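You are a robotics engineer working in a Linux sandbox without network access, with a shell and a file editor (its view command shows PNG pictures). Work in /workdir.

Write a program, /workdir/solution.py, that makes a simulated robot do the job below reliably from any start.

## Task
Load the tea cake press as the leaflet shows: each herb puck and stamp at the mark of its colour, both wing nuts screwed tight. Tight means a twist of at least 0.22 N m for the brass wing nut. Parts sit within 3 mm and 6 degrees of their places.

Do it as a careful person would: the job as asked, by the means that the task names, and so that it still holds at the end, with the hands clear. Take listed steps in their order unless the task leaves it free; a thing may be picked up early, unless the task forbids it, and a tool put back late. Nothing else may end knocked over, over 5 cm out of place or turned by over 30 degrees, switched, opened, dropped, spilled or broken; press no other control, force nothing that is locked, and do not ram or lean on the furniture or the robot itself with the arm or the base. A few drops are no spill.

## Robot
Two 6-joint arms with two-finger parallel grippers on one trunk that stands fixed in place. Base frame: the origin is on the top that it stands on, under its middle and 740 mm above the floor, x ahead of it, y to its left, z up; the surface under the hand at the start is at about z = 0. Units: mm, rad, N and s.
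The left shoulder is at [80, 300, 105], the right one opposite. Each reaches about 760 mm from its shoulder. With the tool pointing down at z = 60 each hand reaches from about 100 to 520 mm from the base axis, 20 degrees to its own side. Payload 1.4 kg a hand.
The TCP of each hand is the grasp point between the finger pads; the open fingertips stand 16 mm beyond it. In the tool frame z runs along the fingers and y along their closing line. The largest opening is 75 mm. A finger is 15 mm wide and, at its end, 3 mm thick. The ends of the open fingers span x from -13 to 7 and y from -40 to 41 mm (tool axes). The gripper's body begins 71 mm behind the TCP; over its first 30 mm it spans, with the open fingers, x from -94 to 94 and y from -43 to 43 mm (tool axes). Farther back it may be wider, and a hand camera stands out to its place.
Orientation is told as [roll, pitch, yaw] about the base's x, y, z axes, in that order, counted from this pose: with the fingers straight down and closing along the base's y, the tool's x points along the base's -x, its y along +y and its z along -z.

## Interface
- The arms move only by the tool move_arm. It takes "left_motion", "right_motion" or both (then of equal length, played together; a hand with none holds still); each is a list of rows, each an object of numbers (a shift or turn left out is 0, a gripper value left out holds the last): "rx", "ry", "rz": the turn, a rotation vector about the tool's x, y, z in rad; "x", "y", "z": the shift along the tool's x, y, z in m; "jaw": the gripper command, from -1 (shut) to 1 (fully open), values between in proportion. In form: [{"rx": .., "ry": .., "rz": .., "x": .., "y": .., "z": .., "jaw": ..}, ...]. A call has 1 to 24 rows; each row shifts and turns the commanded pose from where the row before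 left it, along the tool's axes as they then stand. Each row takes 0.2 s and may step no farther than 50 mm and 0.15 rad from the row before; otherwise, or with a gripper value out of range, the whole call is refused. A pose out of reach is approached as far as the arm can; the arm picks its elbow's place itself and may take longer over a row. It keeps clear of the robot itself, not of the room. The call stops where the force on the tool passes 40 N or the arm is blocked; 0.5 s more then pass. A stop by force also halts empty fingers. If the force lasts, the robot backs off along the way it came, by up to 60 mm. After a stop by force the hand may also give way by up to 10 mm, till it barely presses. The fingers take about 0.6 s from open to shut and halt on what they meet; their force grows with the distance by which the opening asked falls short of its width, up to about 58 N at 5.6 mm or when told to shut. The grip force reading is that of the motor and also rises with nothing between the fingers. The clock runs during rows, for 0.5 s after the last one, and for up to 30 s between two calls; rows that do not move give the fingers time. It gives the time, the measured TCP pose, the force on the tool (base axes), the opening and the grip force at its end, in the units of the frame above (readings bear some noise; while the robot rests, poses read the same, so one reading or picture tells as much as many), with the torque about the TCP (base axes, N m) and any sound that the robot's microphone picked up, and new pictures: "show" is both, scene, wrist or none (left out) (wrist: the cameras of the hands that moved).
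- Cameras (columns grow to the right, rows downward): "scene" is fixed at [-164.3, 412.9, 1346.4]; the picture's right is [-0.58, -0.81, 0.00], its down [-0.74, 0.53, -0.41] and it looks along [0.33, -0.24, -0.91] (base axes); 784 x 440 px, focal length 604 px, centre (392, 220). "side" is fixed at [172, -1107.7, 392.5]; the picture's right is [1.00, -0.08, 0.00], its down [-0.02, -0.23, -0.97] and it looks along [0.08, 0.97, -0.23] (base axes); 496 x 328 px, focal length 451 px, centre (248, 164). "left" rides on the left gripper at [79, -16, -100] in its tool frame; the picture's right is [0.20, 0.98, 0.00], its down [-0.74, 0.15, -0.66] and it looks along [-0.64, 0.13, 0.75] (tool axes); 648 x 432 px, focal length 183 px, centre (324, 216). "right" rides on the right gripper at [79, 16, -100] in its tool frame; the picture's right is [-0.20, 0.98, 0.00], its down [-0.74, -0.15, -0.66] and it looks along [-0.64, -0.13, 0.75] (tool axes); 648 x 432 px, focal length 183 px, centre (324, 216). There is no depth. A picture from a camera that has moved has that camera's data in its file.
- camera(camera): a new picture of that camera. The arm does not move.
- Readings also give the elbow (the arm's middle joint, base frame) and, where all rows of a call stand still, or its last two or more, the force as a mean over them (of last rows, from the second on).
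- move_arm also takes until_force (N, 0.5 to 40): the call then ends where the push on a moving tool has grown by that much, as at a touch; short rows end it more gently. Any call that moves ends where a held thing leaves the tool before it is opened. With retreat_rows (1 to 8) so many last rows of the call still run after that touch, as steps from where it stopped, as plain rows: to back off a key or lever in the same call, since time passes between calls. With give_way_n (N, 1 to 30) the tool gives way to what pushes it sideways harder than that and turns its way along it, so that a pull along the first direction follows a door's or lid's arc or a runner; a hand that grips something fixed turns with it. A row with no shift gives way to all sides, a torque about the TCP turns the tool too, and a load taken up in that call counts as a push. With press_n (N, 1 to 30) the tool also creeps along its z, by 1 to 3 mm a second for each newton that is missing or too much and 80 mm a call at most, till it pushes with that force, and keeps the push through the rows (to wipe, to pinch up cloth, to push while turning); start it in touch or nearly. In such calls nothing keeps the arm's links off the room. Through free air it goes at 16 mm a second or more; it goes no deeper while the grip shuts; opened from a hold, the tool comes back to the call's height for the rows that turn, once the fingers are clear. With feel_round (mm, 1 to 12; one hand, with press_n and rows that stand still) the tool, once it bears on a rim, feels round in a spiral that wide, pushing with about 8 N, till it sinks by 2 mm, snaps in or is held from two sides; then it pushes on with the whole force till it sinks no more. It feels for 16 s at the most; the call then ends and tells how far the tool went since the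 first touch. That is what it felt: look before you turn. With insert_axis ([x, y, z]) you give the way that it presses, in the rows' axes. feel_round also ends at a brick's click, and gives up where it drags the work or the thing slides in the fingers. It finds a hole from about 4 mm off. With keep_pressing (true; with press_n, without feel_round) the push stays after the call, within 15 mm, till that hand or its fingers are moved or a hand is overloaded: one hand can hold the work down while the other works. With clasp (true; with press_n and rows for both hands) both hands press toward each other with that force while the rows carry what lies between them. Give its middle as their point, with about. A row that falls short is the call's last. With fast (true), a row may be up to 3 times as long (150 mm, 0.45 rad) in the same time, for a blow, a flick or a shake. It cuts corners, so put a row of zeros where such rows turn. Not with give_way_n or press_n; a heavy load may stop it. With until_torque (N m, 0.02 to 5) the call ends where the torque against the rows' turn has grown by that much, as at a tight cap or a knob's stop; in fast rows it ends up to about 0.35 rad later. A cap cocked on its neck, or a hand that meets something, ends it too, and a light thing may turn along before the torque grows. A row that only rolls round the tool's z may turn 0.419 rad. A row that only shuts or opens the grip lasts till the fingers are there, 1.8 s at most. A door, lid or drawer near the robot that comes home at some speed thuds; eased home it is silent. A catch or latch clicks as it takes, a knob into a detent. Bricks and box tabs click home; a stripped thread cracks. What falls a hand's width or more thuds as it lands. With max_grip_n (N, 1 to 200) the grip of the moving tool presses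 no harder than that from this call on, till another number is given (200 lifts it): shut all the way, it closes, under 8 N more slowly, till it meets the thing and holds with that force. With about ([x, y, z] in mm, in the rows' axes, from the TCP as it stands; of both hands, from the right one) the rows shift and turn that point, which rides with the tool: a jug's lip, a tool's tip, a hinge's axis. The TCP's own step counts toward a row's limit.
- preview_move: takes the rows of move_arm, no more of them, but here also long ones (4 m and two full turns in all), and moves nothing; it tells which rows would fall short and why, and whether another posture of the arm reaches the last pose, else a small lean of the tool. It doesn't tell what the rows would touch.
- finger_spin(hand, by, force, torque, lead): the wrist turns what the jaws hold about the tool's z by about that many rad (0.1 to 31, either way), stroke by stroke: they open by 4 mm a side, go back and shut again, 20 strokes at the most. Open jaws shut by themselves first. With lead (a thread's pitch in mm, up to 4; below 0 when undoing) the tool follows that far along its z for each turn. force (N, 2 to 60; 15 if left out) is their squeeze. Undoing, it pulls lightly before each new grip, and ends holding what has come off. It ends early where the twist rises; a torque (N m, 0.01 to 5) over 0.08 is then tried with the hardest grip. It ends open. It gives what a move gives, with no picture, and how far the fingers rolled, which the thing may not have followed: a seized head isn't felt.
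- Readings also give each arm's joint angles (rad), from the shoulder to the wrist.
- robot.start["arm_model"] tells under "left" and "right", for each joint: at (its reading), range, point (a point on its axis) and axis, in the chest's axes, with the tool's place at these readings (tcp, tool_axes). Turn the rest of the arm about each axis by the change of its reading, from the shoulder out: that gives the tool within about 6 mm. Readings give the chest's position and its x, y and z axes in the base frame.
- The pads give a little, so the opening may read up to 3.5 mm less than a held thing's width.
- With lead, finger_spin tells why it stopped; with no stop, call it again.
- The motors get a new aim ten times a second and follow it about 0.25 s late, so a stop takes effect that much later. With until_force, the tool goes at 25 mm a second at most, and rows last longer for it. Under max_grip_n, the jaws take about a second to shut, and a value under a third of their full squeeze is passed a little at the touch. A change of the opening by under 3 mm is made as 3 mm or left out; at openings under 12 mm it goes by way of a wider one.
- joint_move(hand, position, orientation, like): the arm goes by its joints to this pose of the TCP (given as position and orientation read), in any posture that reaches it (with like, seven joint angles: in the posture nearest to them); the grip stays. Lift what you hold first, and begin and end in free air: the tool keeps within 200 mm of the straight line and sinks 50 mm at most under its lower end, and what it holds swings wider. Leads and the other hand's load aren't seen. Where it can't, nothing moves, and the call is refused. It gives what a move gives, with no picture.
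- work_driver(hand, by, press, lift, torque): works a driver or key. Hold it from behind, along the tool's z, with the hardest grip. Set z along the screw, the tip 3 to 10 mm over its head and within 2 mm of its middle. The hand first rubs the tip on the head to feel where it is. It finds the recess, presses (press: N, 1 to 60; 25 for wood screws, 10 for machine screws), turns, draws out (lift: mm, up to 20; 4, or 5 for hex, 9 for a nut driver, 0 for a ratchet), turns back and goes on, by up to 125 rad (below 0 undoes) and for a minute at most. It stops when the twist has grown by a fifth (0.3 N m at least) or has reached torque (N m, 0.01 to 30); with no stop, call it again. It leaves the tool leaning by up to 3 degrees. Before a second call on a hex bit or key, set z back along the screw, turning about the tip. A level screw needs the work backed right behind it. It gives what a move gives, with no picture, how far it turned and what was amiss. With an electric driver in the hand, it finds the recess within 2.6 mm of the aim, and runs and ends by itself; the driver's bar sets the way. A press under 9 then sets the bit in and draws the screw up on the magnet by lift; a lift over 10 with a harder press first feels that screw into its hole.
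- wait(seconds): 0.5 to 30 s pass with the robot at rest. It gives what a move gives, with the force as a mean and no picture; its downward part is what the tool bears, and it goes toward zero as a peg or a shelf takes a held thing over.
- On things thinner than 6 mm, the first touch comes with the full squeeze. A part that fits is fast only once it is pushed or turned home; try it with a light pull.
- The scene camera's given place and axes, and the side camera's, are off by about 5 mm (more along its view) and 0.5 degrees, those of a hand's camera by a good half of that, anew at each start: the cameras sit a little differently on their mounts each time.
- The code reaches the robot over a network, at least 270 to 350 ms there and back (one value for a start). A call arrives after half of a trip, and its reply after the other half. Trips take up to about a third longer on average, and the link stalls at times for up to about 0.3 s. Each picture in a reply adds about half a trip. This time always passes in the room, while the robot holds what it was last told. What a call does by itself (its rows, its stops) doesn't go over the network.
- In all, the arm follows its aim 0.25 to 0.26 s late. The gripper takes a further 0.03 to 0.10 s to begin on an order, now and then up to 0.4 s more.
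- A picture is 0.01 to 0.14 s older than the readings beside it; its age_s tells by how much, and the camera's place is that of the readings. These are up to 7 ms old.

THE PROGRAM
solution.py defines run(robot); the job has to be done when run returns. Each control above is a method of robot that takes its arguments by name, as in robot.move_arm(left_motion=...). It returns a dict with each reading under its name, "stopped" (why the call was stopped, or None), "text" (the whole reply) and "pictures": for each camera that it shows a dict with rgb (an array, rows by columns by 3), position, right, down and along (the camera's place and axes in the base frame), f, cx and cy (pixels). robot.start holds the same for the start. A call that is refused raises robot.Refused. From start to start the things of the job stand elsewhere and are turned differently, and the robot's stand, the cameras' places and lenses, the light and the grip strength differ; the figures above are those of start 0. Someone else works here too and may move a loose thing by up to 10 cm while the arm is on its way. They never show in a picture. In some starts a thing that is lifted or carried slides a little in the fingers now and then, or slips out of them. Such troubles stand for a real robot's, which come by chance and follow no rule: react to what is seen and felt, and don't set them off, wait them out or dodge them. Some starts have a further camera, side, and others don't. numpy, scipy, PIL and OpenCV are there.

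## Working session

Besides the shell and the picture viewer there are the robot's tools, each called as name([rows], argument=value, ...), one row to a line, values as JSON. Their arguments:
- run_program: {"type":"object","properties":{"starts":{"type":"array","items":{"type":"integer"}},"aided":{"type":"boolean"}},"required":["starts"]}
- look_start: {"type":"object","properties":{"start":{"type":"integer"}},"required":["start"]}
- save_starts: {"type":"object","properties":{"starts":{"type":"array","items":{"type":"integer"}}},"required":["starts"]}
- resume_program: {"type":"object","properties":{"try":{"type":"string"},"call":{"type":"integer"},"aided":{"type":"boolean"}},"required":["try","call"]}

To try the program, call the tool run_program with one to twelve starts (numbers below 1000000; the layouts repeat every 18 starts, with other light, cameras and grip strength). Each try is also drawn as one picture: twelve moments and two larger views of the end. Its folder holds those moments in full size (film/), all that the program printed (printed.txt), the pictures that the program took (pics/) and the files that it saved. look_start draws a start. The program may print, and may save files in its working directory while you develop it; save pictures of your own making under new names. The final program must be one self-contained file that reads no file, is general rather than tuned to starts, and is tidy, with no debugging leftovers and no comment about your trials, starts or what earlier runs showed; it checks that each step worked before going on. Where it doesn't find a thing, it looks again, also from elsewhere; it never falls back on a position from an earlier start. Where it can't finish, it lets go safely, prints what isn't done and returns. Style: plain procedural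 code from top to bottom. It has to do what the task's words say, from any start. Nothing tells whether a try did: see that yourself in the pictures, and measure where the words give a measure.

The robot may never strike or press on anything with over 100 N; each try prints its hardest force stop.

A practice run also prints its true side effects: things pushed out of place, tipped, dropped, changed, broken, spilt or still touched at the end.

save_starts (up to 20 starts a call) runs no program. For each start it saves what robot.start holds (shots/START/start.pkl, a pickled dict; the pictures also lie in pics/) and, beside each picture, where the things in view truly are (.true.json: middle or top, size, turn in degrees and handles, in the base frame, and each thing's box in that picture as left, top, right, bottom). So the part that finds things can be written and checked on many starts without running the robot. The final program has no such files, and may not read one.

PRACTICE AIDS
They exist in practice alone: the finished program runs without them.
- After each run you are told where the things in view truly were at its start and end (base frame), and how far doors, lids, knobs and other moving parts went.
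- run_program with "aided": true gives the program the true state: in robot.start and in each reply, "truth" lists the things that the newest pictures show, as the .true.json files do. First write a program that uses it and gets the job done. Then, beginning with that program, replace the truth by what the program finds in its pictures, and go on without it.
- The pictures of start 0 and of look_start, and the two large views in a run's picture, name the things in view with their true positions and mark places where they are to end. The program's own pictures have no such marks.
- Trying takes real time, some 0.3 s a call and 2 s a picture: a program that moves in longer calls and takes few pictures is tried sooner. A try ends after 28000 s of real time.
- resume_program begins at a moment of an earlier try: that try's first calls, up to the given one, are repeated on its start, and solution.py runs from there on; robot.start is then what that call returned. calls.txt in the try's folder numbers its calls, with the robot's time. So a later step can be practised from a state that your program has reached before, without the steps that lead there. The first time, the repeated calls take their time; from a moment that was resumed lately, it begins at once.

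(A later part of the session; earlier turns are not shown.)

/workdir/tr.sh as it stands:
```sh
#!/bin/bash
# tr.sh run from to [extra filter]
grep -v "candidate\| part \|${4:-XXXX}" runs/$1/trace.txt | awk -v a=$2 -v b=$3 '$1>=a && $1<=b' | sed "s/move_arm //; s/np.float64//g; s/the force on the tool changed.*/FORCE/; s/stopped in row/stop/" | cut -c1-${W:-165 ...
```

run_program(starts=[340,341,342,343,344,345,346,347,348,349,350,351])

```text
start 340: the program ran to its end; ended at 994 s after 447 calls; force stops 0; side effects: none; picture: runs/046_start340/film.png
truly, at the start (base frame, mm): press bed middle [215.0, 135.0, 59.0], turned 142.0 degrees; mould ring middle [178.0, 521.0, 25.0], turned -24.0 degrees; hawthorn puck middle [262.0, 337.0, 16.0], turned -86.0 degrees; red stamp middle [246.0, -219.0, 27.0], turned 93.0 degrees; mould ring middle [186.0, 415.0, 25.0], turned -86.0 degrees; chrysanthemum puck middle [251.0, 503.0, 16.0], turned -86.0 degrees; yellow stamp middle [315.0, -271.0, 27.0], turned -179.0 degrees; mould ring middle [192.0, 332.0, 25.0], turned -86.0 degrees; mint puck middle [263.0, 447.0, 16.0], turned -28.0 degrees; green stamp middle [291.0, -88.0, 27.0], turned -90.0 degrees; press beam middle [319.0, 424.0, 15.0], turned -86.0 degrees; black collar middle [214.0, -129.0, 15.0], turned 171.0 degrees; black collar middle [160.0, -224.0, 15.0], turned -33.0 degrees; brass wing nut middle [174.0, -74.0, 20.0], turned 55.0 degrees; brass wing nut middle [207.0, -287.0, 20.0], turned -20.0 degrees; press leaflet middle [525.0, -104.0, 133.0], turned -76.0 degrees
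truly, at the end (base frame, mm): press bed middle [215.0, 135.0, 59.0], turned 142.0 degrees; mould ring middle [215.0, 135.0, 35.0], turned 103.0 degrees; hawthorn puck middle [256.0, 101.0, 32.0], turned -134.0 degrees; red stamp middle [257.0, 101.0, 59.0], turned 170.0 degrees; mould ring middle [257.0, 102.0, 35.0], turned 74.0 degrees; chrysanthemum puck middle [214.0, 135.0, 32.0], turned 164.0 degrees; yellow stamp middle [215.0, 135.0, 59.0], turned -128.0 degrees; mould ring middle [172.0, 168.0, 35.0], turned -151.0 degrees; mint puck middle [173.0, 169.0, 32.0], turned -106.0 degrees; green stamp middle [172.0, 168.0, 59.0], turned 174.0 degrees; press beam middle [214.0, 136.0, 85.0], turned 142.0 degrees; black collar middle [294.0, 72.0, 99.0], turned -168.0 degrees; black collar middle [135.0, 197.0, 98.0], turned 101.0 degrees; brass wing nut middle [134.0, 198.0, 117.0], turned 23.0 degrees; brass wing nut middle [295.0, 72.0, 118.0], turned 125.0 degrees; mould board middle [246.0, 419.0, 6.0], turned -86.0 degrees
Mishap at 101 s: the ring is not where or how it was.
Mishap at 107 s: the ring is not where or how it was.
The press is loaded and both wing nuts are tight.
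calls 447 pics 165 real 1513 s cpu 50 clock 993.7

start 341: the program ran to its end; ended at 935 s after 416 calls; force stops 0; side effects: none; picture: runs/046_start341/film.png
truly, at the start (base frame, mm): press bed middle [228.0, 106.0, 59.0], turned -32.0 degrees; mould ring middle [279.0, 479.0, 25.0], turned -101.0 degrees; hawthorn puck middle [333.0, 327.0, 16.0], turned 177.0 degrees; red stamp middle [344.0, -265.0, 27.0], turned -107.0 degrees; mould ring middle [263.0, 398.0, 25.0], turned -101.0 degrees; chrysanthemum puck middle [339.0, 480.0, 16.0], turned -77.0 degrees; yellow stamp middle [291.0, -342.0, 27.0], turned 142.0 degrees; mould ring middle [259.0, 327.0, 25.0], turned -66.0 degrees; mint puck middle [333.0, 384.0, 16.0], turned -101.0 degrees; green stamp middle [358.0, -212.0, 27.0], turned -35.0 degrees; press beam middle [394.0, 372.0, 15.0], turned -101.0 degrees; black collar middle [281.0, -201.0, 15.0], turned 28.0 degrees; black collar middle [408.0, -308.0, 7.0], turned -31.0 degrees; brass wing nut middle [265.0, -142.0, 20.0], turned 159.0 degrees; brass wing nut middle [192.0, -333.0, 20.0], turned 46.0 degrees; stamp board middle [296.0, -250.0, 6.0], turned -107.0 degrees
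truly, at the end (base frame, mm): press bed middle [228.0, 106.0, 59.0], turned -32.0 degrees; mould ring middle [275.0, 78.0, 35.0], turned -155.0 degrees; hawthorn puck middle [181.0, 135.0, 32.0], turned 164.0 degrees; red stamp middle [182.0, 135.0, 59.0], turned 162.0 degrees; mould ring middle [228.0, 106.0, 35.0], turned 163.0 degrees; chrysanthemum puck middle [229.0, 105.0, 32.0], turned -165.0 degrees; yellow stamp middle [228.0, 107.0, 59.0], turned -30.0 degrees; mould ring middle [182.0, 135.0, 35.0], turned -166.0 degrees; mint puck middle [275.0, 78.0, 32.0], turned -148.0 degrees; green stamp middle [275.0, 78.0, 58.0], turned 119.0 degrees; press beam middle [229.0, 106.0, 85.0], turned 148.0 degrees; black collar middle [143.0, 161.0, 99.0], turned 138.0 degrees; black collar middle [315.0, 53.0, 98.0], turned 39.0 degrees; brass wing nut middle [142.0, 160.0, 118.0], turned 151.0 degrees; brass wing nut middle [315.0, 53.0, 117.0], turned 2.0 degrees; mould board middle [322.0, 386.0, 6.0], turned -101.0 degrees
Mishap at 74 s: the ring is not where or how it was.
The press is loaded and both wing nuts are tight.
calls 416 pics 150 real 1431 s cpu 44 clock 934.5

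start 342: the program ran to its end; ended at 882 s after 406 calls; force stops 0; side effects: none; picture: runs/046_start342/film.png
truly, at the start (base frame, mm): press bed middle [353.0, 119.0, 59.0], turned -90.0 degrees; mould ring middle [229.0, 506.0, 25.0], turned -81.0 degrees; hawthorn puck middle [342.0, 371.0, 16.0], turned -169.0 degrees; red stamp middle [293.0, -208.0, 27.0], turned -10.0 degrees; mould ring middle [243.0, 424.0, 25.0], turned -81.0 degrees; chrysanthemum puck middle [308.0, 547.0, 16.0], turned 18.0 degrees; yellow stamp middle [378.0, -227.0, 27.0], turned 128.0 degrees; mould ring middle [256.0, 342.0, 25.0], turned -81.0 degrees; mint puck middle [299.0, 442.0, 16.0], turned 111.0 degrees; green stamp middle [361.0, -90.0, 27.0], turned -62.0 degrees; press beam middle [374.0, 446.0, 15.0], turned -81.0 degrees; black collar middle [381.0, -161.0, 15.0], turned 104.0 degrees; black collar middle [278.0, -69.0, 15.0], turned -57.0 degrees; brass wing nut middle [219.0, -58.0, 20.0], turned -159.0 degrees; brass wing nut middle [243.0, -262.0, 20.0], turned 103.0 degrees; stamp board middle [300.0, -171.0, 6.0], turned -86.0 degrees
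truly, at the end (base frame, mm): press bed middle [353.0, 119.0, 59.0], turned -90.0 degrees; mould ring middle [352.0, 65.0, 35.0], turned -61.0 degrees; hawthorn puck middle [352.0, 174.0, 32.0], turned 143.0 degrees; red stamp middle [352.0, 174.0, 59.0], turned 160.0 degrees; mould ring middle [353.0, 173.0, 35.0], turned -146.0 degrees; chrysanthemum puck middle [352.0, 120.0, 32.0], turned -110.0 degrees; yellow stamp middle [353.0, 119.0, 59.0], turned 167.0 degrees; mould ring middle [352.0, 119.0, 35.0], turned -142.0 degrees; mint puck middle [353.0, 65.0, 32.0], turned 127.0 degrees; green stamp middle [351.0, 65.0, 59.0], turned -69.0 degrees; press beam middle [354.0, 120.0, 85.0], turned 90.0 degrees; black collar middle [352.0, 17.0, 98.0], turned 174.0 degrees; black collar middle [354.0, 221.0, 99.0], turned 7.0 degrees; brass wing nut middle [352.0, 17.0, 117.0], turned -151.0 degrees; brass wing nut middle [353.0, 221.0, 118.0], turned -159.0 degrees; mould board middle [302.0, 434.0, 6.0], turned -81.0 degrees
The press is loaded and both wing nuts are tight.
calls 406 pics 154 real 1385 s cpu 48 clock 881.7

start 343: the program ran to its end; ended at 946 s after 430 calls; force stops 0; side effects: none; picture: runs/046_start343/film.png
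truly, at the start (base frame, mm): press bed middle [317.0, 130.0, 59.0], turned -160.0 degrees; mould ring middle [298.0, 506.0, 25.0], turned -114.0 degrees; hawthorn puck middle [304.0, 339.0, 16.0], turned 67.0 degrees; red stamp middle [366.0, -141.0, 27.0], turned 35.0 degrees; mould ring middle [265.0, 430.0, 25.0], turned -114.0 degrees; chrysanthemum puck middle [363.0, 477.0, 16.0], turned -114.0 degrees; yellow stamp middle [398.0, -237.0, 27.0], turned -37.0 degrees; mould ring middle [231.0, 354.0, 25.0], turned -114.0 degrees; mint puck middle [330.0, 402.0, 16.0], turned -114.0 degrees; green stamp middle [366.0, -80.0, 27.0], turned -145.0 degrees; press beam middle [386.0, 376.0, 15.0], turned -114.0 degrees; black collar middle [220.0, -98.0, 15.0], turned 153.0 degrees; black collar middle [313.0, -162.0, 15.0], turned 63.0 degrees; brass wing nut middle [276.0, -81.0, 20.0], turned 73.0 degrees; brass wing nut middle [327.0, -228.0, 20.0], turned 169.0 degrees; mould board middle [320.0, 406.0, 6.0], turned -114.0 degrees
truly, at the end (base frame, mm): press bed middle [317.0, 130.0, 59.0], turned -160.0 degrees; mould ring middle [267.0, 113.0, 35.0], turned -134.0 degrees; hawthorn puck middle [369.0, 148.0, 32.0], turned 82.0 degrees; red stamp middle [369.0, 149.0, 59.0], turned 85.0 degrees; mould ring middle [318.0, 131.0, 35.0], turned 99.0 degrees; chrysanthemum puck middle [318.0, 131.0, 32.0], turned -176.0 degrees; yellow stamp middle [317.0, 130.0, 59.0], turned 9.0 degrees; mould ring middle [369.0, 149.0, 35.0], turned 116.0 degrees; mint puck middle [267.0, 112.0, 32.0], turned 179.0 degrees; green stamp middle [267.0, 113.0, 58.0], turned -32.0 degrees; press beam middle [317.0, 129.0, 85.0], turned -160.0 degrees; black collar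 middle [413.0, 164.0, 99.0], turned 132.0 degrees; black collar middle [221.0, 96.0, 98.0], turned 83.0 degrees; brass wing nut middle [221.0, 96.0, 117.0], turned 179.0 degrees; brass wing nut middle [413.0, 165.0, 118.0], turned 21.0 degrees; mould board middle [320.0, 406.0, 6.0], turned -114.0 degrees
Mishap at 605 s: the nut slipped out of the fingers.
The press is loaded and both wing nuts are tight.
calls 430 pics 167 real 1476 s cpu 57 clock 945.5

start 344: the program ran to its end; ended at 882 s after 407 calls; force stops 0; side effects: none; picture: runs/046_start344/film.png
truly, at the start (base frame, mm): press bed middle [257.0, 182.0, 59.0], turned 135.0 degrees; mould ring middle [242.0, 566.0, 25.0], turned 9.0 degrees; hawthorn puck middle [318.0, 437.0, 16.0], turned -169.0 degrees; red stamp middle [319.0, -144.0, 27.0], turned -20.0 degrees; mould ring middle [236.0, 495.0, 25.0], turned -83.0 degrees; chrysanthemum puck middle [296.0, 586.0, 16.0], turned -83.0 degrees; yellow stamp middle [338.0, -222.0, 27.0], turned -95.0 degrees; mould ring middle [246.0, 412.0, 25.0], turned -83.0 degrees; mint puck middle [314.0, 513.0, 16.0], turned -34.0 degrees; green stamp middle [364.0, -67.0, 27.0], turned 142.0 degrees; press beam middle [368.0, 511.0, 15.0], turned -83.0 degrees; black collar middle [292.0, -92.0, 15.0], turned 70.0 degrees; black collar middle [209.0, -164.0, 15.0], turned 155.0 degrees; brass wing nut middle [263.0, -44.0, 20.0], turned 175.0 degrees; brass wing nut middle [264.0, -235.0, 20.0], turned 39.0 degrees; mould board middle [296.0, 502.0, 6.0], turned -83.0 degrees
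truly, at the end (base frame, mm): press bed middle [257.0, 182.0, 59.0], turned 135.0 degrees; mould ring middle [219.0, 220.0, 35.0], turned -92.0 degrees; hawthorn puck middle [295.0, 143.0, 32.0], turned 120.0 degrees; red stamp middle [295.0, 143.0, 59.0], turned -7.0 degrees; mould ring middle [257.0, 181.0, 35.0], turned -61.0 degrees; chrysanthemum puck middle [257.0, 181.0, 32.0], turned -164.0 degrees; yellow stamp middle [257.0, 181.0, 59.0], turned -41.0 degrees; mould ring middle [295.0, 143.0, 35.0], turned -37.0 degrees; mint puck middle [219.0, 219.0, 32.0], turned -97.0 degrees; green stamp middle [219.0, 220.0, 59.0], turned -78.0 degrees; press beam middle [257.0, 181.0, 85.0], turned 135.0 degrees; black collar middle [185.0, 254.0, 98.0], turned 100.0 degrees; black collar middle [328.0, 109.0, 99.0], turned -83.0 degrees; brass wing nut middle [185.0, 254.0, 117.0], turned 23.0 degrees; brass wing nut middle [329.0, 109.0, 118.0], turned -173.0 degrees; mould board middle [296.0, 502.0, 6.0], turned -83.0 degrees
Mishap at 28 s: the ring is not where or how it was.
The press is loaded and both wing nuts are tight.
calls 407 pics 151 real 1349 s cpu 44 clock 882.2

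start 345: the program ran to its end; ended at 951 s after 439 calls; force stops 0; side effects: none; picture: runs/046_start345/film.png
truly, at the start (base frame, mm): press bed middle [279.0, 140.0, 59.0], turned -3.0 degrees; mould ring middle [234.0, 441.0, 25.0], turned -90.0 degrees; hawthorn puck middle [305.0, 275.0, 16.0], turned -90.0 degrees; red stamp middle [367.0, -192.0, 27.0], turned -95.0 degrees; mould ring middle [234.0, 358.0, 25.0], turned -90.0 degrees; chrysanthemum puck middle [307.0, 460.0, 16.0], turned 160.0 degrees; yellow stamp middle [311.0, -324.0, 27.0], turned 49.0 degrees; mould ring middle [234.0, 275.0, 25.0], turned -90.0 degrees; mint puck middle [307.0, 367.0, 16.0], turned 77.0 degrees; green stamp middle [341.0, -138.0, 27.0], turned -90.0 degrees; press beam middle [367.0, 358.0, 15.0], turned -90.0 degrees; black collar middle [277.0, -213.0, 15.0], turned -128.0 degrees; black collar middle [404.0, -239.0, 7.0], turned 180.0 degrees; brass wing nut middle [283.0, -105.0, 20.0], turned 150.0 degrees; brass wing nut middle [236.0, -307.0, 20.0], turned 102.0 degrees; mould board middle [294.0, 358.0, 6.0], turned -90.0 degrees
truly, at the end (base frame, mm): press bed middle [279.0, 140.0, 59.0], turned -3.0 degrees; mould ring middle [279.0, 141.0, 35.0], turned -172.0 degrees; hawthorn puck middle [225.0, 143.0, 32.0], turned -127.0 degrees; red stamp middle [225.0, 144.0, 59.0], turned -66.0 degrees; mould ring middle [225.0, 143.0, 35.0], turned -155.0 degrees; chrysanthemum puck middle [279.0, 141.0, 32.0], turned 54.0 degrees; yellow stamp middle [279.0, 141.0, 59.0], turned 128.0 degrees; mould ring middle [333.0, 137.0, 35.0], turned -103.0 degrees; mint puck middle [332.0, 138.0, 32.0], turned 61.0 degrees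; green stamp middle [332.0, 138.0, 59.0], turned -80.0 degrees; press beam middle [279.0, 140.0, 85.0], turned 177.0 degrees; black collar middle [178.0, 147.0, 99.0], turned 46.0 degrees; black collar middle [381.0, 135.0, 98.0], turned -118.0 degrees; brass wing nut middle [381.0, 134.0, 117.0], turned 41.0 degrees; brass wing nut middle [178.0, 146.0, 118.0], turned -9.0 degrees; mould board middle [294.0, 358.0, 6.0], turned -90.0 degrees
The press is loaded and both wing nuts are tight.
calls 439 pics 160 real 1449 s cpu 49 clock 951.1

start 346: the program ran to its end; ended at 930 s after 423 calls; force stops 0; side effects: none; picture: runs/046_start346/film.png
truly, at the start (base frame, mm): press bed middle [333.0, 181.0, 59.0], turned 79.0 degrees; mould ring middle [243.0, 550.0, 25.0], turned -74.0 degrees; hawthorn puck middle [357.0, 410.0, 16.0], turned -74.0 degrees; red stamp middle [346.0, -130.0, 27.0], turned -178.0 degrees; mould ring middle [267.0, 486.0, 25.0], turned -173.0 degrees; chrysanthemum puck middle [320.0, 544.0, 16.0], turned 98.0 degrees; yellow stamp middle [325.0, -227.0, 27.0], turned -31.0 degrees; mould ring middle [289.0, 390.0, 25.0], turned -74.0 degrees; mint puck middle [338.0, 480.0, 16.0], turned 72.0 degrees; green stamp middle [374.0, -58.0, 27.0], turned 7.0 degrees; press beam middle [393.0, 507.0, 15.0], turned -74.0 degrees; black collar middle [262.0, -127.0, 15.0], turned -91.0 degrees; black collar middle [274.0, -184.0, 15.0], turned -37.0 degrees; brass wing nut middle [282.0, -62.0, 20.0], turned -160.0 degrees; brass wing nut middle [226.0, -259.0, 20.0], turned 120.0 degrees; mould board middle [323.0, 487.0, 6.0], turned -74.0 degrees
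truly, at the end (base frame, mm): press bed middle [333.0, 181.0, 59.0], turned 79.0 degrees; mould ring middle [343.0, 234.0, 35.0], turned 144.0 degrees; hawthorn puck middle [323.0, 128.0, 32.0], turned -70.0 degrees; red stamp middle [323.0, 128.0, 59.0], turned -148.0 degrees; mould ring middle [333.0, 180.0, 35.0], turned -160.0 degrees; chrysanthemum puck middle [334.0, 181.0, 32.0], turned 26.0 degrees; yellow stamp middle [333.0, 180.0, 59.0], turned 59.0 degrees; mould ring middle [323.0, 128.0, 35.0], turned -76.0 degrees; mint puck middle [343.0, 234.0, 32.0], turned 1.0 degrees; green stamp middle [343.0, 234.0, 58.0], turned 138.0 degrees; press beam middle [332.0, 181.0, 85.0], turned 79.0 degrees; black collar middle [313.0, 80.0, 99.0], turned -51.0 degrees; black collar middle [351.0, 280.0, 98.0], turned -107.0 degrees; brass wing nut middle [352.0, 281.0, 117.0], turned 29.0 degrees; brass wing nut middle [314.0, 80.0, 118.0], turned -113.0 degrees; mould board middle [323.0, 487.0, 6.0], turned -74.0 degrees
Mishap at 51 s: the ring is not where or how it was.
Mishap at 56 s: the ring is not where or how it was.
The press is loaded and both wing nuts are tight.
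calls 423 pics 157 real 1371 s cpu 48 clock 930.1

start 347: the program ran to its end; ended at 421 s after 131 calls; force stops 0; side effects: none; picture: runs/046_start347/film.png
truly, at the start (base frame, mm): press bed middle [234.0, 87.0, 59.0], turned 159.0 degrees; mould ring middle [281.0, 481.0, 25.0], turned -105.0 degrees; hawthorn puck middle [324.0, 324.0, 16.0], turned 78.0 degrees; red stamp middle [309.0, -235.0, 27.0], turned 26.0 degrees; mould ring middle [259.0, 401.0, 25.0], turned -105.0 degrees; chrysanthemum puck middle [342.0, 469.0, 16.0], turned 85.0 degrees; yellow stamp middle [346.0, -286.0, 27.0], turned -83.0 degrees; mould ring middle [237.0, 321.0, 25.0], turned -105.0 degrees; mint puck middle [327.0, 382.0, 16.0], turned -105.0 degrees; green stamp middle [303.0, -134.0, 27.0], turned -57.0 degrees; press beam middle [387.0, 366.0, 15.0], turned -105.0 degrees; black collar middle [215.0, -196.0, 15.0], turned 96.0 degrees; black collar middle [362.0, -232.0, 15.0], turned -86.0 degrees; brass wing nut middle [236.0, -106.0, 20.0], turned -5.0 degrees; brass wing nut middle [284.0, -292.0, 20.0], turned 15.0 degrees; mould board middle [317.0, 385.0, 6.0], turned -105.0 degrees
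truly, at the end (base frame, mm): press bed middle [234.0, 87.0, 59.0], turned 159.0 degrees; mould ring middle [184.0, 107.0, 35.0], turned -169.0 degrees; hawthorn puck middle [285.0, 68.0, 32.0], turned 92.0 degrees; red stamp middle [309.0, -235.0, 27.0], turned 26.0 degrees; mould ring middle [285.0, 68.0, 35.0], turned 85.0 degrees; chrysanthemum puck middle [250.0, 71.0, 60.0], turned 6.0 degrees; yellow stamp middle [346.0, -286.0, 27.0], turned -83.0 degrees; mould ring middle [234.0, 87.0, 35.0], turned 85.0 degrees; mint puck middle [327.0, 382.0, 16.0], turned -105.0 degrees; green stamp middle [303.0, -134.0, 27.0], turned -57.0 degrees; press beam middle [387.0, 366.0, 15.0], turned -105.0 degrees; black collar middle [215.0, -196.0, 15.0], turned 96.0 degrees; black collar middle [362.0, -232.0, 15.0], turned -86.0 degrees; brass wing nut middle [236.0, -106.0, 20.0], turned -5.0 degrees; brass wing nut middle [284.0, -292.0, 20.0], turned 15.0 degrees; mould board middle [317.0, 385.0, 6.0], turned -105.0 degrees
Mishap at 174 s: the puck does not sit in its place.
Stopped: the puck was not found. Not done: placing puck 2, placing puck 3, placing stamp 1, placing stamp 2, placing stamp 3, placing beam 1, placing collar 1, placing collar 2, screwing on nut 1, screwing on nut 2, tightening nut 2 to 0.25 N m, tightening nut 1 to 0.45 N m, tightening nut 2 to 0.45 N m, tightening nut 1 to 0.45 N m.
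calls 131 pics 99 real 541 s cpu 65 clock 420.9

start 348: the program ran to its end; ended at 927 s after 423 calls; force stops 0; side effects: none; picture: runs/046_start348/film.png
truly, at the start (base frame, mm): press bed middle [271.0, 82.0, 59.0], turned -161.0 degrees; mould ring middle [181.0, 495.0, 25.0], turned -90.0 degrees; hawthorn puck middle [252.0, 329.0, 16.0], turned -90.0 degrees; red stamp middle [283.0, -155.0, 27.0], turned -87.0 degrees; mould ring middle [176.0, 431.0, 25.0], turned -113.0 degrees; chrysanthemum puck middle [252.0, 495.0, 16.0], turned -90.0 degrees; yellow stamp middle [305.0, -209.0, 27.0], turned 86.0 degrees; mould ring middle [181.0, 329.0, 25.0], turned -90.0 degrees; mint puck middle [252.0, 412.0, 16.0], turned -90.0 degrees; green stamp middle [262.0, -84.0, 27.0], turned 23.0 degrees; press beam middle [314.0, 412.0, 15.0], turned -90.0 degrees; black collar middle [191.0, -132.0, 15.0], turned -87.0 degrees; black collar middle [250.0, -274.0, 15.0], turned -18.0 degrees; brass wing nut middle [188.0, -69.0, 20.0], turned -177.0 degrees; brass wing nut middle [198.0, -249.0, 20.0], turned -177.0 degrees; mould board middle [241.0, 412.0, 6.0], turned -90.0 degrees
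truly, at the end (base frame, mm): press bed middle [271.0, 82.0, 59.0], turned -161.0 degrees; mould ring middle [220.0, 65.0, 35.0], turned -128.0 degrees; hawthorn puck middle [322.0, 101.0, 32.0], turned -83.0 degrees; red stamp middle [322.0, 100.0, 59.0], turned 3.0 degrees; mould ring middle [271.0, 82.0, 35.0], turned 65.0 degrees; chrysanthemum puck middle [272.0, 82.0, 32.0], turned 172.0 degrees; yellow stamp middle [271.0, 83.0, 59.0], turned -129.0 degrees; mould ring middle [322.0, 100.0, 35.0], turned 120.0 degrees; mint puck middle [220.0, 64.0, 32.0], turned -161.0 degrees; green stamp middle [220.0, 64.0, 59.0], turned 155.0 degrees; press beam middle [270.0, 82.0, 85.0], turned -162.0 degrees; black collar middle [367.0, 114.0, 99.0], turned 144.0 degrees; black collar middle [175.0, 49.0, 98.0], turned -20.0 degrees; brass wing nut middle [367.0, 114.0, 118.0], turned -172.0 degrees; brass wing nut middle [174.0, 49.0, 117.0], turned -175.0 degrees; mould board middle [241.0, 412.0, 6.0], turned -90.0 degrees
The press is loaded and both wing nuts are tight.
calls 423 pics 160 real 1372 s cpu 56 clock 926.9

start 349: the program ran to its end; ended at 875 s after 398 calls; force stops 0; side effects: none; picture: runs/046_start349/film.png
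truly, at the start (base frame, mm): press bed middle [311.0, 202.0, 59.0], turned 18.0 degrees; mould ring middle [236.0, 539.0, 25.0], turned -81.0 degrees; hawthorn puck middle [326.0, 357.0, 16.0], turned 52.0 degrees; red stamp middle [365.0, -97.0, 27.0], turned 67.0 degrees; mould ring middle [249.0, 457.0, 25.0], turned -81.0 degrees; chrysanthemum puck middle [298.0, 533.0, 16.0], turned -26.0 degrees; yellow stamp middle [376.0, -184.0, 27.0], turned -119.0 degrees; mould ring middle [263.0, 376.0, 25.0], turned -81.0 degrees; mint puck middle [320.0, 469.0, 16.0], turned -81.0 degrees; green stamp middle [369.0, -1.0, 27.0], turned -7.0 degrees; press beam middle [381.0, 479.0, 15.0], turned -81.0 degrees; black collar middle [263.0, -219.0, 7.0], turned 56.0 degrees; black collar middle [329.0, -39.0, 15.0], turned -94.0 degrees; brass wing nut middle [274.0, 4.0, 20.0], turned 90.0 degrees; brass wing nut middle [275.0, -138.0, 20.0], turned 2.0 degrees; mould board middle [309.0, 467.0, 6.0], turned -81.0 degrees
truly, at the end (base frame, mm): press bed middle [311.0, 202.0, 59.0], turned 18.0 degrees; mould ring middle [311.0, 203.0, 35.0], turned -153.0 degrees; red stamp middle [259.0, 186.0, 59.0], turned -5.0 degrees; mould ring middle [259.0, 186.0, 35.0], turned -156.0 degrees; chrysanthemum puck middle [310.0, 204.0, 32.0], turned -99.0 degrees; yellow stamp middle [311.0, 203.0, 59.0], turned -20.0 degrees; mould ring middle [362.0, 219.0, 35.0], turned -91.0 degrees; green stamp middle [362.0, 220.0, 59.0], turned -16.0 degrees; press beam middle [310.0, 203.0, 85.0], turned -162.0 degrees; black collar middle [408.0, 234.0, 98.0], turned 63.0 degrees; black collar middle [214.0, 171.0, 99.0], turned -93.0 degrees; brass wing nut middle [408.0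, 234.0, 117.0], turned 68.0 degrees; brass wing nut middle [214.0, 171.0, 118.0], turned 5.0 degrees; mould board middle [309.0, 467.0, 6.0], turned -81.0 degrees; stamp board middle [318.0, -66.0, 6.0], turned -98.0 degrees
The press is loaded and both wing nuts are tight.
calls 398 pics 155 real 1323 s cpu 47 clock 875.0

start 350: the program ran to its end; ended at 980 s after 454 calls; force stops 0; side effects: none; picture: runs/046_start350/film.png
truly, at the start (base frame, mm): press bed middle [218.0, 80.0, 59.0], turned -25.0 degrees; mould ring middle [181.0, 445.0, 25.0], turned -90.0 degrees; hawthorn puck middle [246.0, 297.0, 16.0], turned 17.0 degrees; red stamp middle [271.0, -236.0, 27.0], turned -73.0 degrees; mould ring middle [179.0, 340.0, 25.0], turned -1.0 degrees; chrysanthemum puck middle [259.0, 429.0, 16.0], turned -37.0 degrees; yellow stamp middle [299.0, -317.0, 27.0], turned -86.0 degrees; mould ring middle [172.0, 255.0, 25.0], turned -56.0 degrees; mint puck middle [252.0, 362.0, 16.0], turned -90.0 degrees; green stamp middle [265.0, -142.0, 27.0], turned 82.0 degrees; press beam middle [314.0, 362.0, 15.0], turned -90.0 degrees; black collar middle [169.0, -218.0, 15.0], turned -9.0 degrees; black collar middle [278.0, -356.0, 15.0], turned 4.0 degrees; brass wing nut middle [176.0, -133.0, 20.0], turned 167.0 degrees; brass wing nut middle [207.0, -307.0, 20.0], turned -130.0 degrees; stamp board middle [243.0, -240.0, 6.0], turned -86.0 degrees
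truly, at the end (base frame, mm): press bed middle [218.0, 80.0, 59.0], turned -25.0 degrees; mould ring middle [218.0, 80.0, 35.0], turned 159.0 degrees; hawthorn puck middle [168.0, 104.0, 32.0], turned -50.0 degrees; red stamp middle [169.0, 102.0, 59.0], turned -123.0 degrees; mould ring middle [169.0, 103.0, 35.0], turned -106.0 degrees; chrysanthemum puck middle [218.0, 81.0, 32.0], turned -121.0 degrees; yellow stamp middle [217.0, 80.0, 59.0], turned -25.0 degrees; mould ring middle [266.0, 57.0, 35.0], turned -90.0 degrees; mint puck middle [267.0, 57.0, 32.0], turned -135.0 degrees; green stamp middle [266.0, 57.0, 58.0], turned 119.0 degrees; press beam middle [217.0, 81.0, 85.0], turned 155.0 degrees; black collar middle [126.0, 123.0, 99.0], turned 88.0 degrees; black collar middle [310.0, 37.0, 98.0], turned -42.0 degrees; brass wing nut middle [310.0, 37.0, 117.0], turned -164.0 degrees; brass wing nut middle [125.0, 123.0, 118.0], turned -29.0 degrees; mould board middle [241.0, 362.0, 6.0], turned -90.0 degrees
The press is loaded and both wing nuts are tight.
calls 454 pics 161 real 1469 s cpu 51 clock 980.1

start 351: the program ran to its end; ended at 907 s after 414 calls; force stops 0; side effects: none; picture: runs/046_start351/film.png
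truly, at the start (base frame, mm): press bed middle [240.0, 153.0, 59.0], turned 170.0 degrees; mould ring middle [224.0, 546.0, 25.0], turned -86.0 degrees; hawthorn puck middle [306.0, 385.0, 16.0], turned -86.0 degrees; red stamp middle [359.0, -113.0, 27.0], turned 178.0 degrees; mould ring middle [230.0, 463.0, 25.0], turned -86.0 degrees; chrysanthemum puck middle [295.0, 551.0, 16.0], turned -86.0 degrees; yellow stamp middle [328.0, -206.0, 27.0], turned -15.0 degrees; mould ring middle [235.0, 381.0, 25.0], turned -86.0 degrees; mint puck middle [283.0, 497.0, 16.0], turned -78.0 degrees; green stamp middle [317.0, -29.0, 27.0], turned -143.0 degrees; press beam middle [363.0, 472.0, 15.0], turned -86.0 degrees; black collar middle [207.0, -92.0, 15.0], turned 111.0 degrees; black collar middle [302.0, -94.0, 15.0], turned 79.0 degrees; brass wing nut middle [206.0, -10.0, 20.0], turned 159.0 degrees; brass wing nut middle [263.0, -207.0, 20.0], turned -173.0 degrees; mould board middle [290.0, 467.0, 6.0], turned -86.0 degrees
truly, at the end (base frame, mm): press bed middle [240.0, 153.0, 59.0], turned 170.0 degrees; mould ring middle [186.0, 161.0, 35.0], turned -156.0 degrees; hawthorn puck middle [292.0, 142.0, 32.0], turned -114.0 degrees; red stamp middle [292.0, 144.0, 59.0], turned -21.0 degrees; mould ring middle [240.0, 153.0, 35.0], turned 80.0 degrees; chrysanthemum puck middle [241.0, 152.0, 32.0], turned -174.0 degrees; yellow stamp middle [241.0, 152.0, 59.0], turned 64.0 degrees; mould ring middle [293.0, 144.0, 35.0], turned 121.0 degrees; mint puck middle [187.0, 161.0, 32.0], turned -151.0 degrees; green stamp middle [186.0, 161.0, 59.0], turned -137.0 degrees; press beam middle [239.0, 153.0, 85.0], turned 170.0 degrees; black collar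 middle [340.0, 134.0, 99.0], turned 67.0 degrees; black collar middle [139.0, 171.0, 98.0], turned 151.0 degrees; brass wing nut middle [139.0, 171.0, 117.0], turned 39.0 degrees; brass wing nut middle [340.0, 135.0, 118.0], turned -23.0 degrees; mould board middle [290.0, 467.0, 6.0], turned -86.0 degrees
Mishap at 97 s: the ring slipped out of the fingers.
Mishap at 114 s: the ring slipped out of the fingers.
Mishap at 192 s: the puck is not where or how it was.
Mishap at 196 s: the puck is not where or how it was.
The press is loaded and both wing nuts are tight.
calls 414 pics 161 real 1473 s cpu 48 clock 906.4
```

```bash
cd /workdir && ./tr.sh 046_start347 58 80; python t_crop.py 046_start347:70 046_start347:71 046_start347:72 046_start347:73 046_start347:74 046_start347:75 046_start347:76 046_start347:77 2>&1 | tail -1
```

```text
58 > left 3  [289.1 74.6 99.5] F [0.0 0.3 -0.9] Mz 0.00 gap 42.50 0.00 
58 landmark bed 0.80 0.49 0.79 [0.2 -0.3 0.6 | -0.0 -0.1 -0.0]
58 sits puck 0.94 73
58 STEP placing puck 2 138.70
58 plans 0.64
59 > left 20  [343.0 463.3 67.1] F [-0.2 -1.1 1.3] Mz -0.01 gap 53.60 0.00 
59 landmark board 0.96 0.31 0.42 [0.3 0.0 -0.0 | 0.0 -0.1 -0.2]
60 > left 2  [340.8 462.4 43.5] F [0.3 -0.6 0.1] Mz -0.01 gap 53.60 0.10 
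60 landmark board 0.92 0.30 0.53 [0.2 -0.4 -0.3 | 0.0 -0.1 0.0]
61 > left 1  [342.2 464.4 33.8] F [-0.6 0.7 0.1] Mz -0.02 gap 53.60 0.10 
62 > left 1 {'max_grip_n': 6} [341.8 464.5 33.0] F [-0.7 -0.8 -0.9] Mz -0.01 gap 32.20 6.70 
62 gripped puck 32.20 [-0.5 0.6 0.1 | -0.1 0.1 -0.0]
63 > left 2  [341.5 463.8 50.9] F [0.1 -0.1 -0.2] Mz -0.03 gap 32.20 6.50 
64 > left 18  [240.8 95.8 95.6] F [0.6 -0.8 1.2] Mz 0.03 gap 32.20 6.50 
64 landmark bed 0.80 0.60 0.96 [-0.3 -0.6 -0.0 | -0.1 -0.1 0.2]
64 held puck 0.46 0.82 0.58 [1.1 -0.1 -0.1 | -0.0 0.2 0.0]
64 slid puck 0.62 [-7.6 -0.6 -5.5 | 0.1 1.7 0.1]
64 sits ring 0.85 0.42 [-0.2 0.1 -0.7 | 0.1 0.1 0.0]
64 ERR [-8.5 -1.5 38.1 | 0.2 1.7 -0.2]
65 > left 2  [246.3 91.0 89.2] F [0.8 -0.7 0.0] Mz 0.00 gap 32.20 6.60 
65 landmark bed 0.83 0.54 1.71 [0.3 0.5 0.2 | -0.0 -0.0 -0.1]
65 held puck 0.18 0.68 0.87 [-0.9 0.4 -0.0 | -0.0 -0.1 0.0]
65 slid puck 0.37 [-4.8 -0.6 -0.3 | 0.2 -0.1 0.0]
65 sits ring 0.84 0.42 [-0.1 -0.0 -0.5 | -0.0 0.1 -0.0]
65 ERR [-5.3 -0.2 31.4 | 0.3 0.1 0.1]
66 > left 2  [250.4 87.1 89.0] F [-2.2 1.1 -1.2] Mz -0.02 gap 32.20 7.00 
66 landmark bed 0.84 0.50 1.85 [-0.6 -0.3 -0.2 | -0.1 0.0 0.1]
66 held puck 0.21 0.39 0.98 [-3.5 0.2 -0.6 | -0.0 -0.2 -0.0]
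66 slid puck 0.45 [-4.7 -0.2 -2.2 | 0.0 0.2 0.1]
66 sits ring 0.78 0.42 [-0.1 0.0 -0.6 | 0.0 0.1 0.0]
66 ERR [-4.5 -0.4 29.3 | -0.2 0.1 0.2]
67 > left 2  [253.2 84.1 91.3] F [-1.8 1.2 -0.7] Mz 0.01 gap 32.20 7.00 
67 landmark bed 0.83 0.51 0.15 [0.0 -0.0 0.1 | -0.0 0.0 0.0]
67 held puck 0.17 0.31 1.00 [-2.9 -0.0 -0.9 | 0.0 -0.2 -0.0]
67 slid puck 0.42 [-4.9 -0.5 -0.3 | 0.1 0.0 0.0]
67 sits ring 0.79 0.42 [-0.0 0.1 -0.8 | 0.3 0.1 -0.0]
67 ERR [-5.0 -0.6 31.3 | -0.1 0.0 0.2]
68 > left 3 {'until_force': 12} [255.9 79.9 80.1] F [0.0 0.6 1.2] Mz 0.02 gap 32.20 6.60 
68 landmark bed 0.85 0.49 1.35 [0.2 0.6 0.0 | 0.0 0.0 -0.1]
68 held puck 0.28 0.30 0.53 [-1.3 0.0 -0.3 | -0.0 0.0 0.0]
68 slid puck 0.31 [-4.0 -0.5 3.4 | 0.0 -6.0 0.0]
68 sits ring 0.85 0.46 [0.1 -0.1 -0.2 | 0.1 0.2 -0.0]
68 ERR [-1.4 -0.1 19.8 | -0.1 0.0 -0.0]
68 inserted 1.42 -0.73 [0.0 0.0 0.0]
69 > left 1  [256.3 80.2 79.6] F [-1.2 0.0 -1.0] Mz 0.01 gap 42.20 0.00 
70 > left 3  [256.7 80.2 109.6] F [0.3 -0.3 -0.6] Mz 0.03 gap 42.20 0.10 
70 landmark bed 0.81 0.54 0.64 [0.1 -0.4 0.3 | 0.0 -0.0 0.1]
70 sits puck 0.07 79
71 > left 11  [243.2 97.8 174.7] F [0.9 -1.9 0.7] Mz 0.03 gap 75.00 0.00 
71 landmark bed 0.68 0.87 2.09 [0.2 0.3 0.4 | 0.1 -0.1 -0.2]
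71 sits puck 0.08 77
72 > left 17  [239.2 99.4 172.3] F [0.5 -0.3 0.8] Mz -0.01 gap 75.00 0.10 
72 landmark bed 0.72 0.76 8.17 [0.4 -0.5 0.3 | 0.1 -0.4 0.2]
72 sits puck 0.08 78
72 MISHAP the puck does not sit in its place
73 > left 17  [242.6 98.3 173.2] F [1.2 -0.5 0.7] Mz 0.00 gap 75.00 0.10 
73 landmark bed 0.71 0.87 2.22 [-0.2 0.3 -0.4 | -0.0 0.1 -0.4]
73 sits puck 0.09 77
74 > left 17  [239.6 97.3 172.3] F [-1.2 0.3 -0.1] Mz 0.00 gap 75.00 0.10 
74 landmark bed 0.71 0.77 5.70 [-0.4 -0.7 0.6 | 0.1 -0.2 0.2]
74 sits puck 0.08 77
75 > left 11  [212.2 99.3 173.1] F [0.5 -1.0 0.9] Mz -0.02 gap 75.00 0.00 
75 landmark bed 0.74 0.80 5.64 [0.3 -0.4 1.1 | -0.1 -0.1 -0.2]
76 > left 5  [180.1 168.3 174.8] F [0.6 -0.4 0.6] Mz -0.02 gap 75.00 0.10 
76 landmark bed 0.63 0.86 5.19 [-2.3 -0.7 0.6 | -0.1 0.2 0.1]
77 > left 9  [185.3 31.3 174.5] F [-1.2 0.8 -1.6] Mz -0.01 gap 75.00 0.10 
77 landmark bed 0.77 0.65 6.30 [-0.6 1.9 0.2 | 0.4 0.1 0.3]
78 > left 24  [185.6 456.9 172.5] F [1.3 1.8 1.8] Mz -0.07 gap 75.00 0.00 
79 > right 21  [232.1 -140.8 170.3] F [0.5 -0.2 -0.2] Mz -0.01 gap 75.00 0.00 
79 landmark board 0.98 0.90 1.53 [1.3 -1.3 -0.4 | 0.1 -0.2 -0.0]
79 landmark bed 0.72 0.42 2.86 [8.4 0.1 -1.3 | 0.2 0.0 0.8]
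80 > left 7  [266.5 444.6 172.5] F [-0.6 -1.3 -0.8] Mz -0.02 gap 75.00 0.00 
80 landmark board 0.98 0.68 0.82 [1.0 0.9 0.1 | 0.0 -0.1 0.2]
```

```bash
cd /workdir && python t_crop.py 046_start347:60 046_start347:64:b 046_start347:64 046_start347:65 046_start347:66 046_start347:67 046_start347:68 046_start347:70 2>&1 | tail -1
```

```text
(no output)
```

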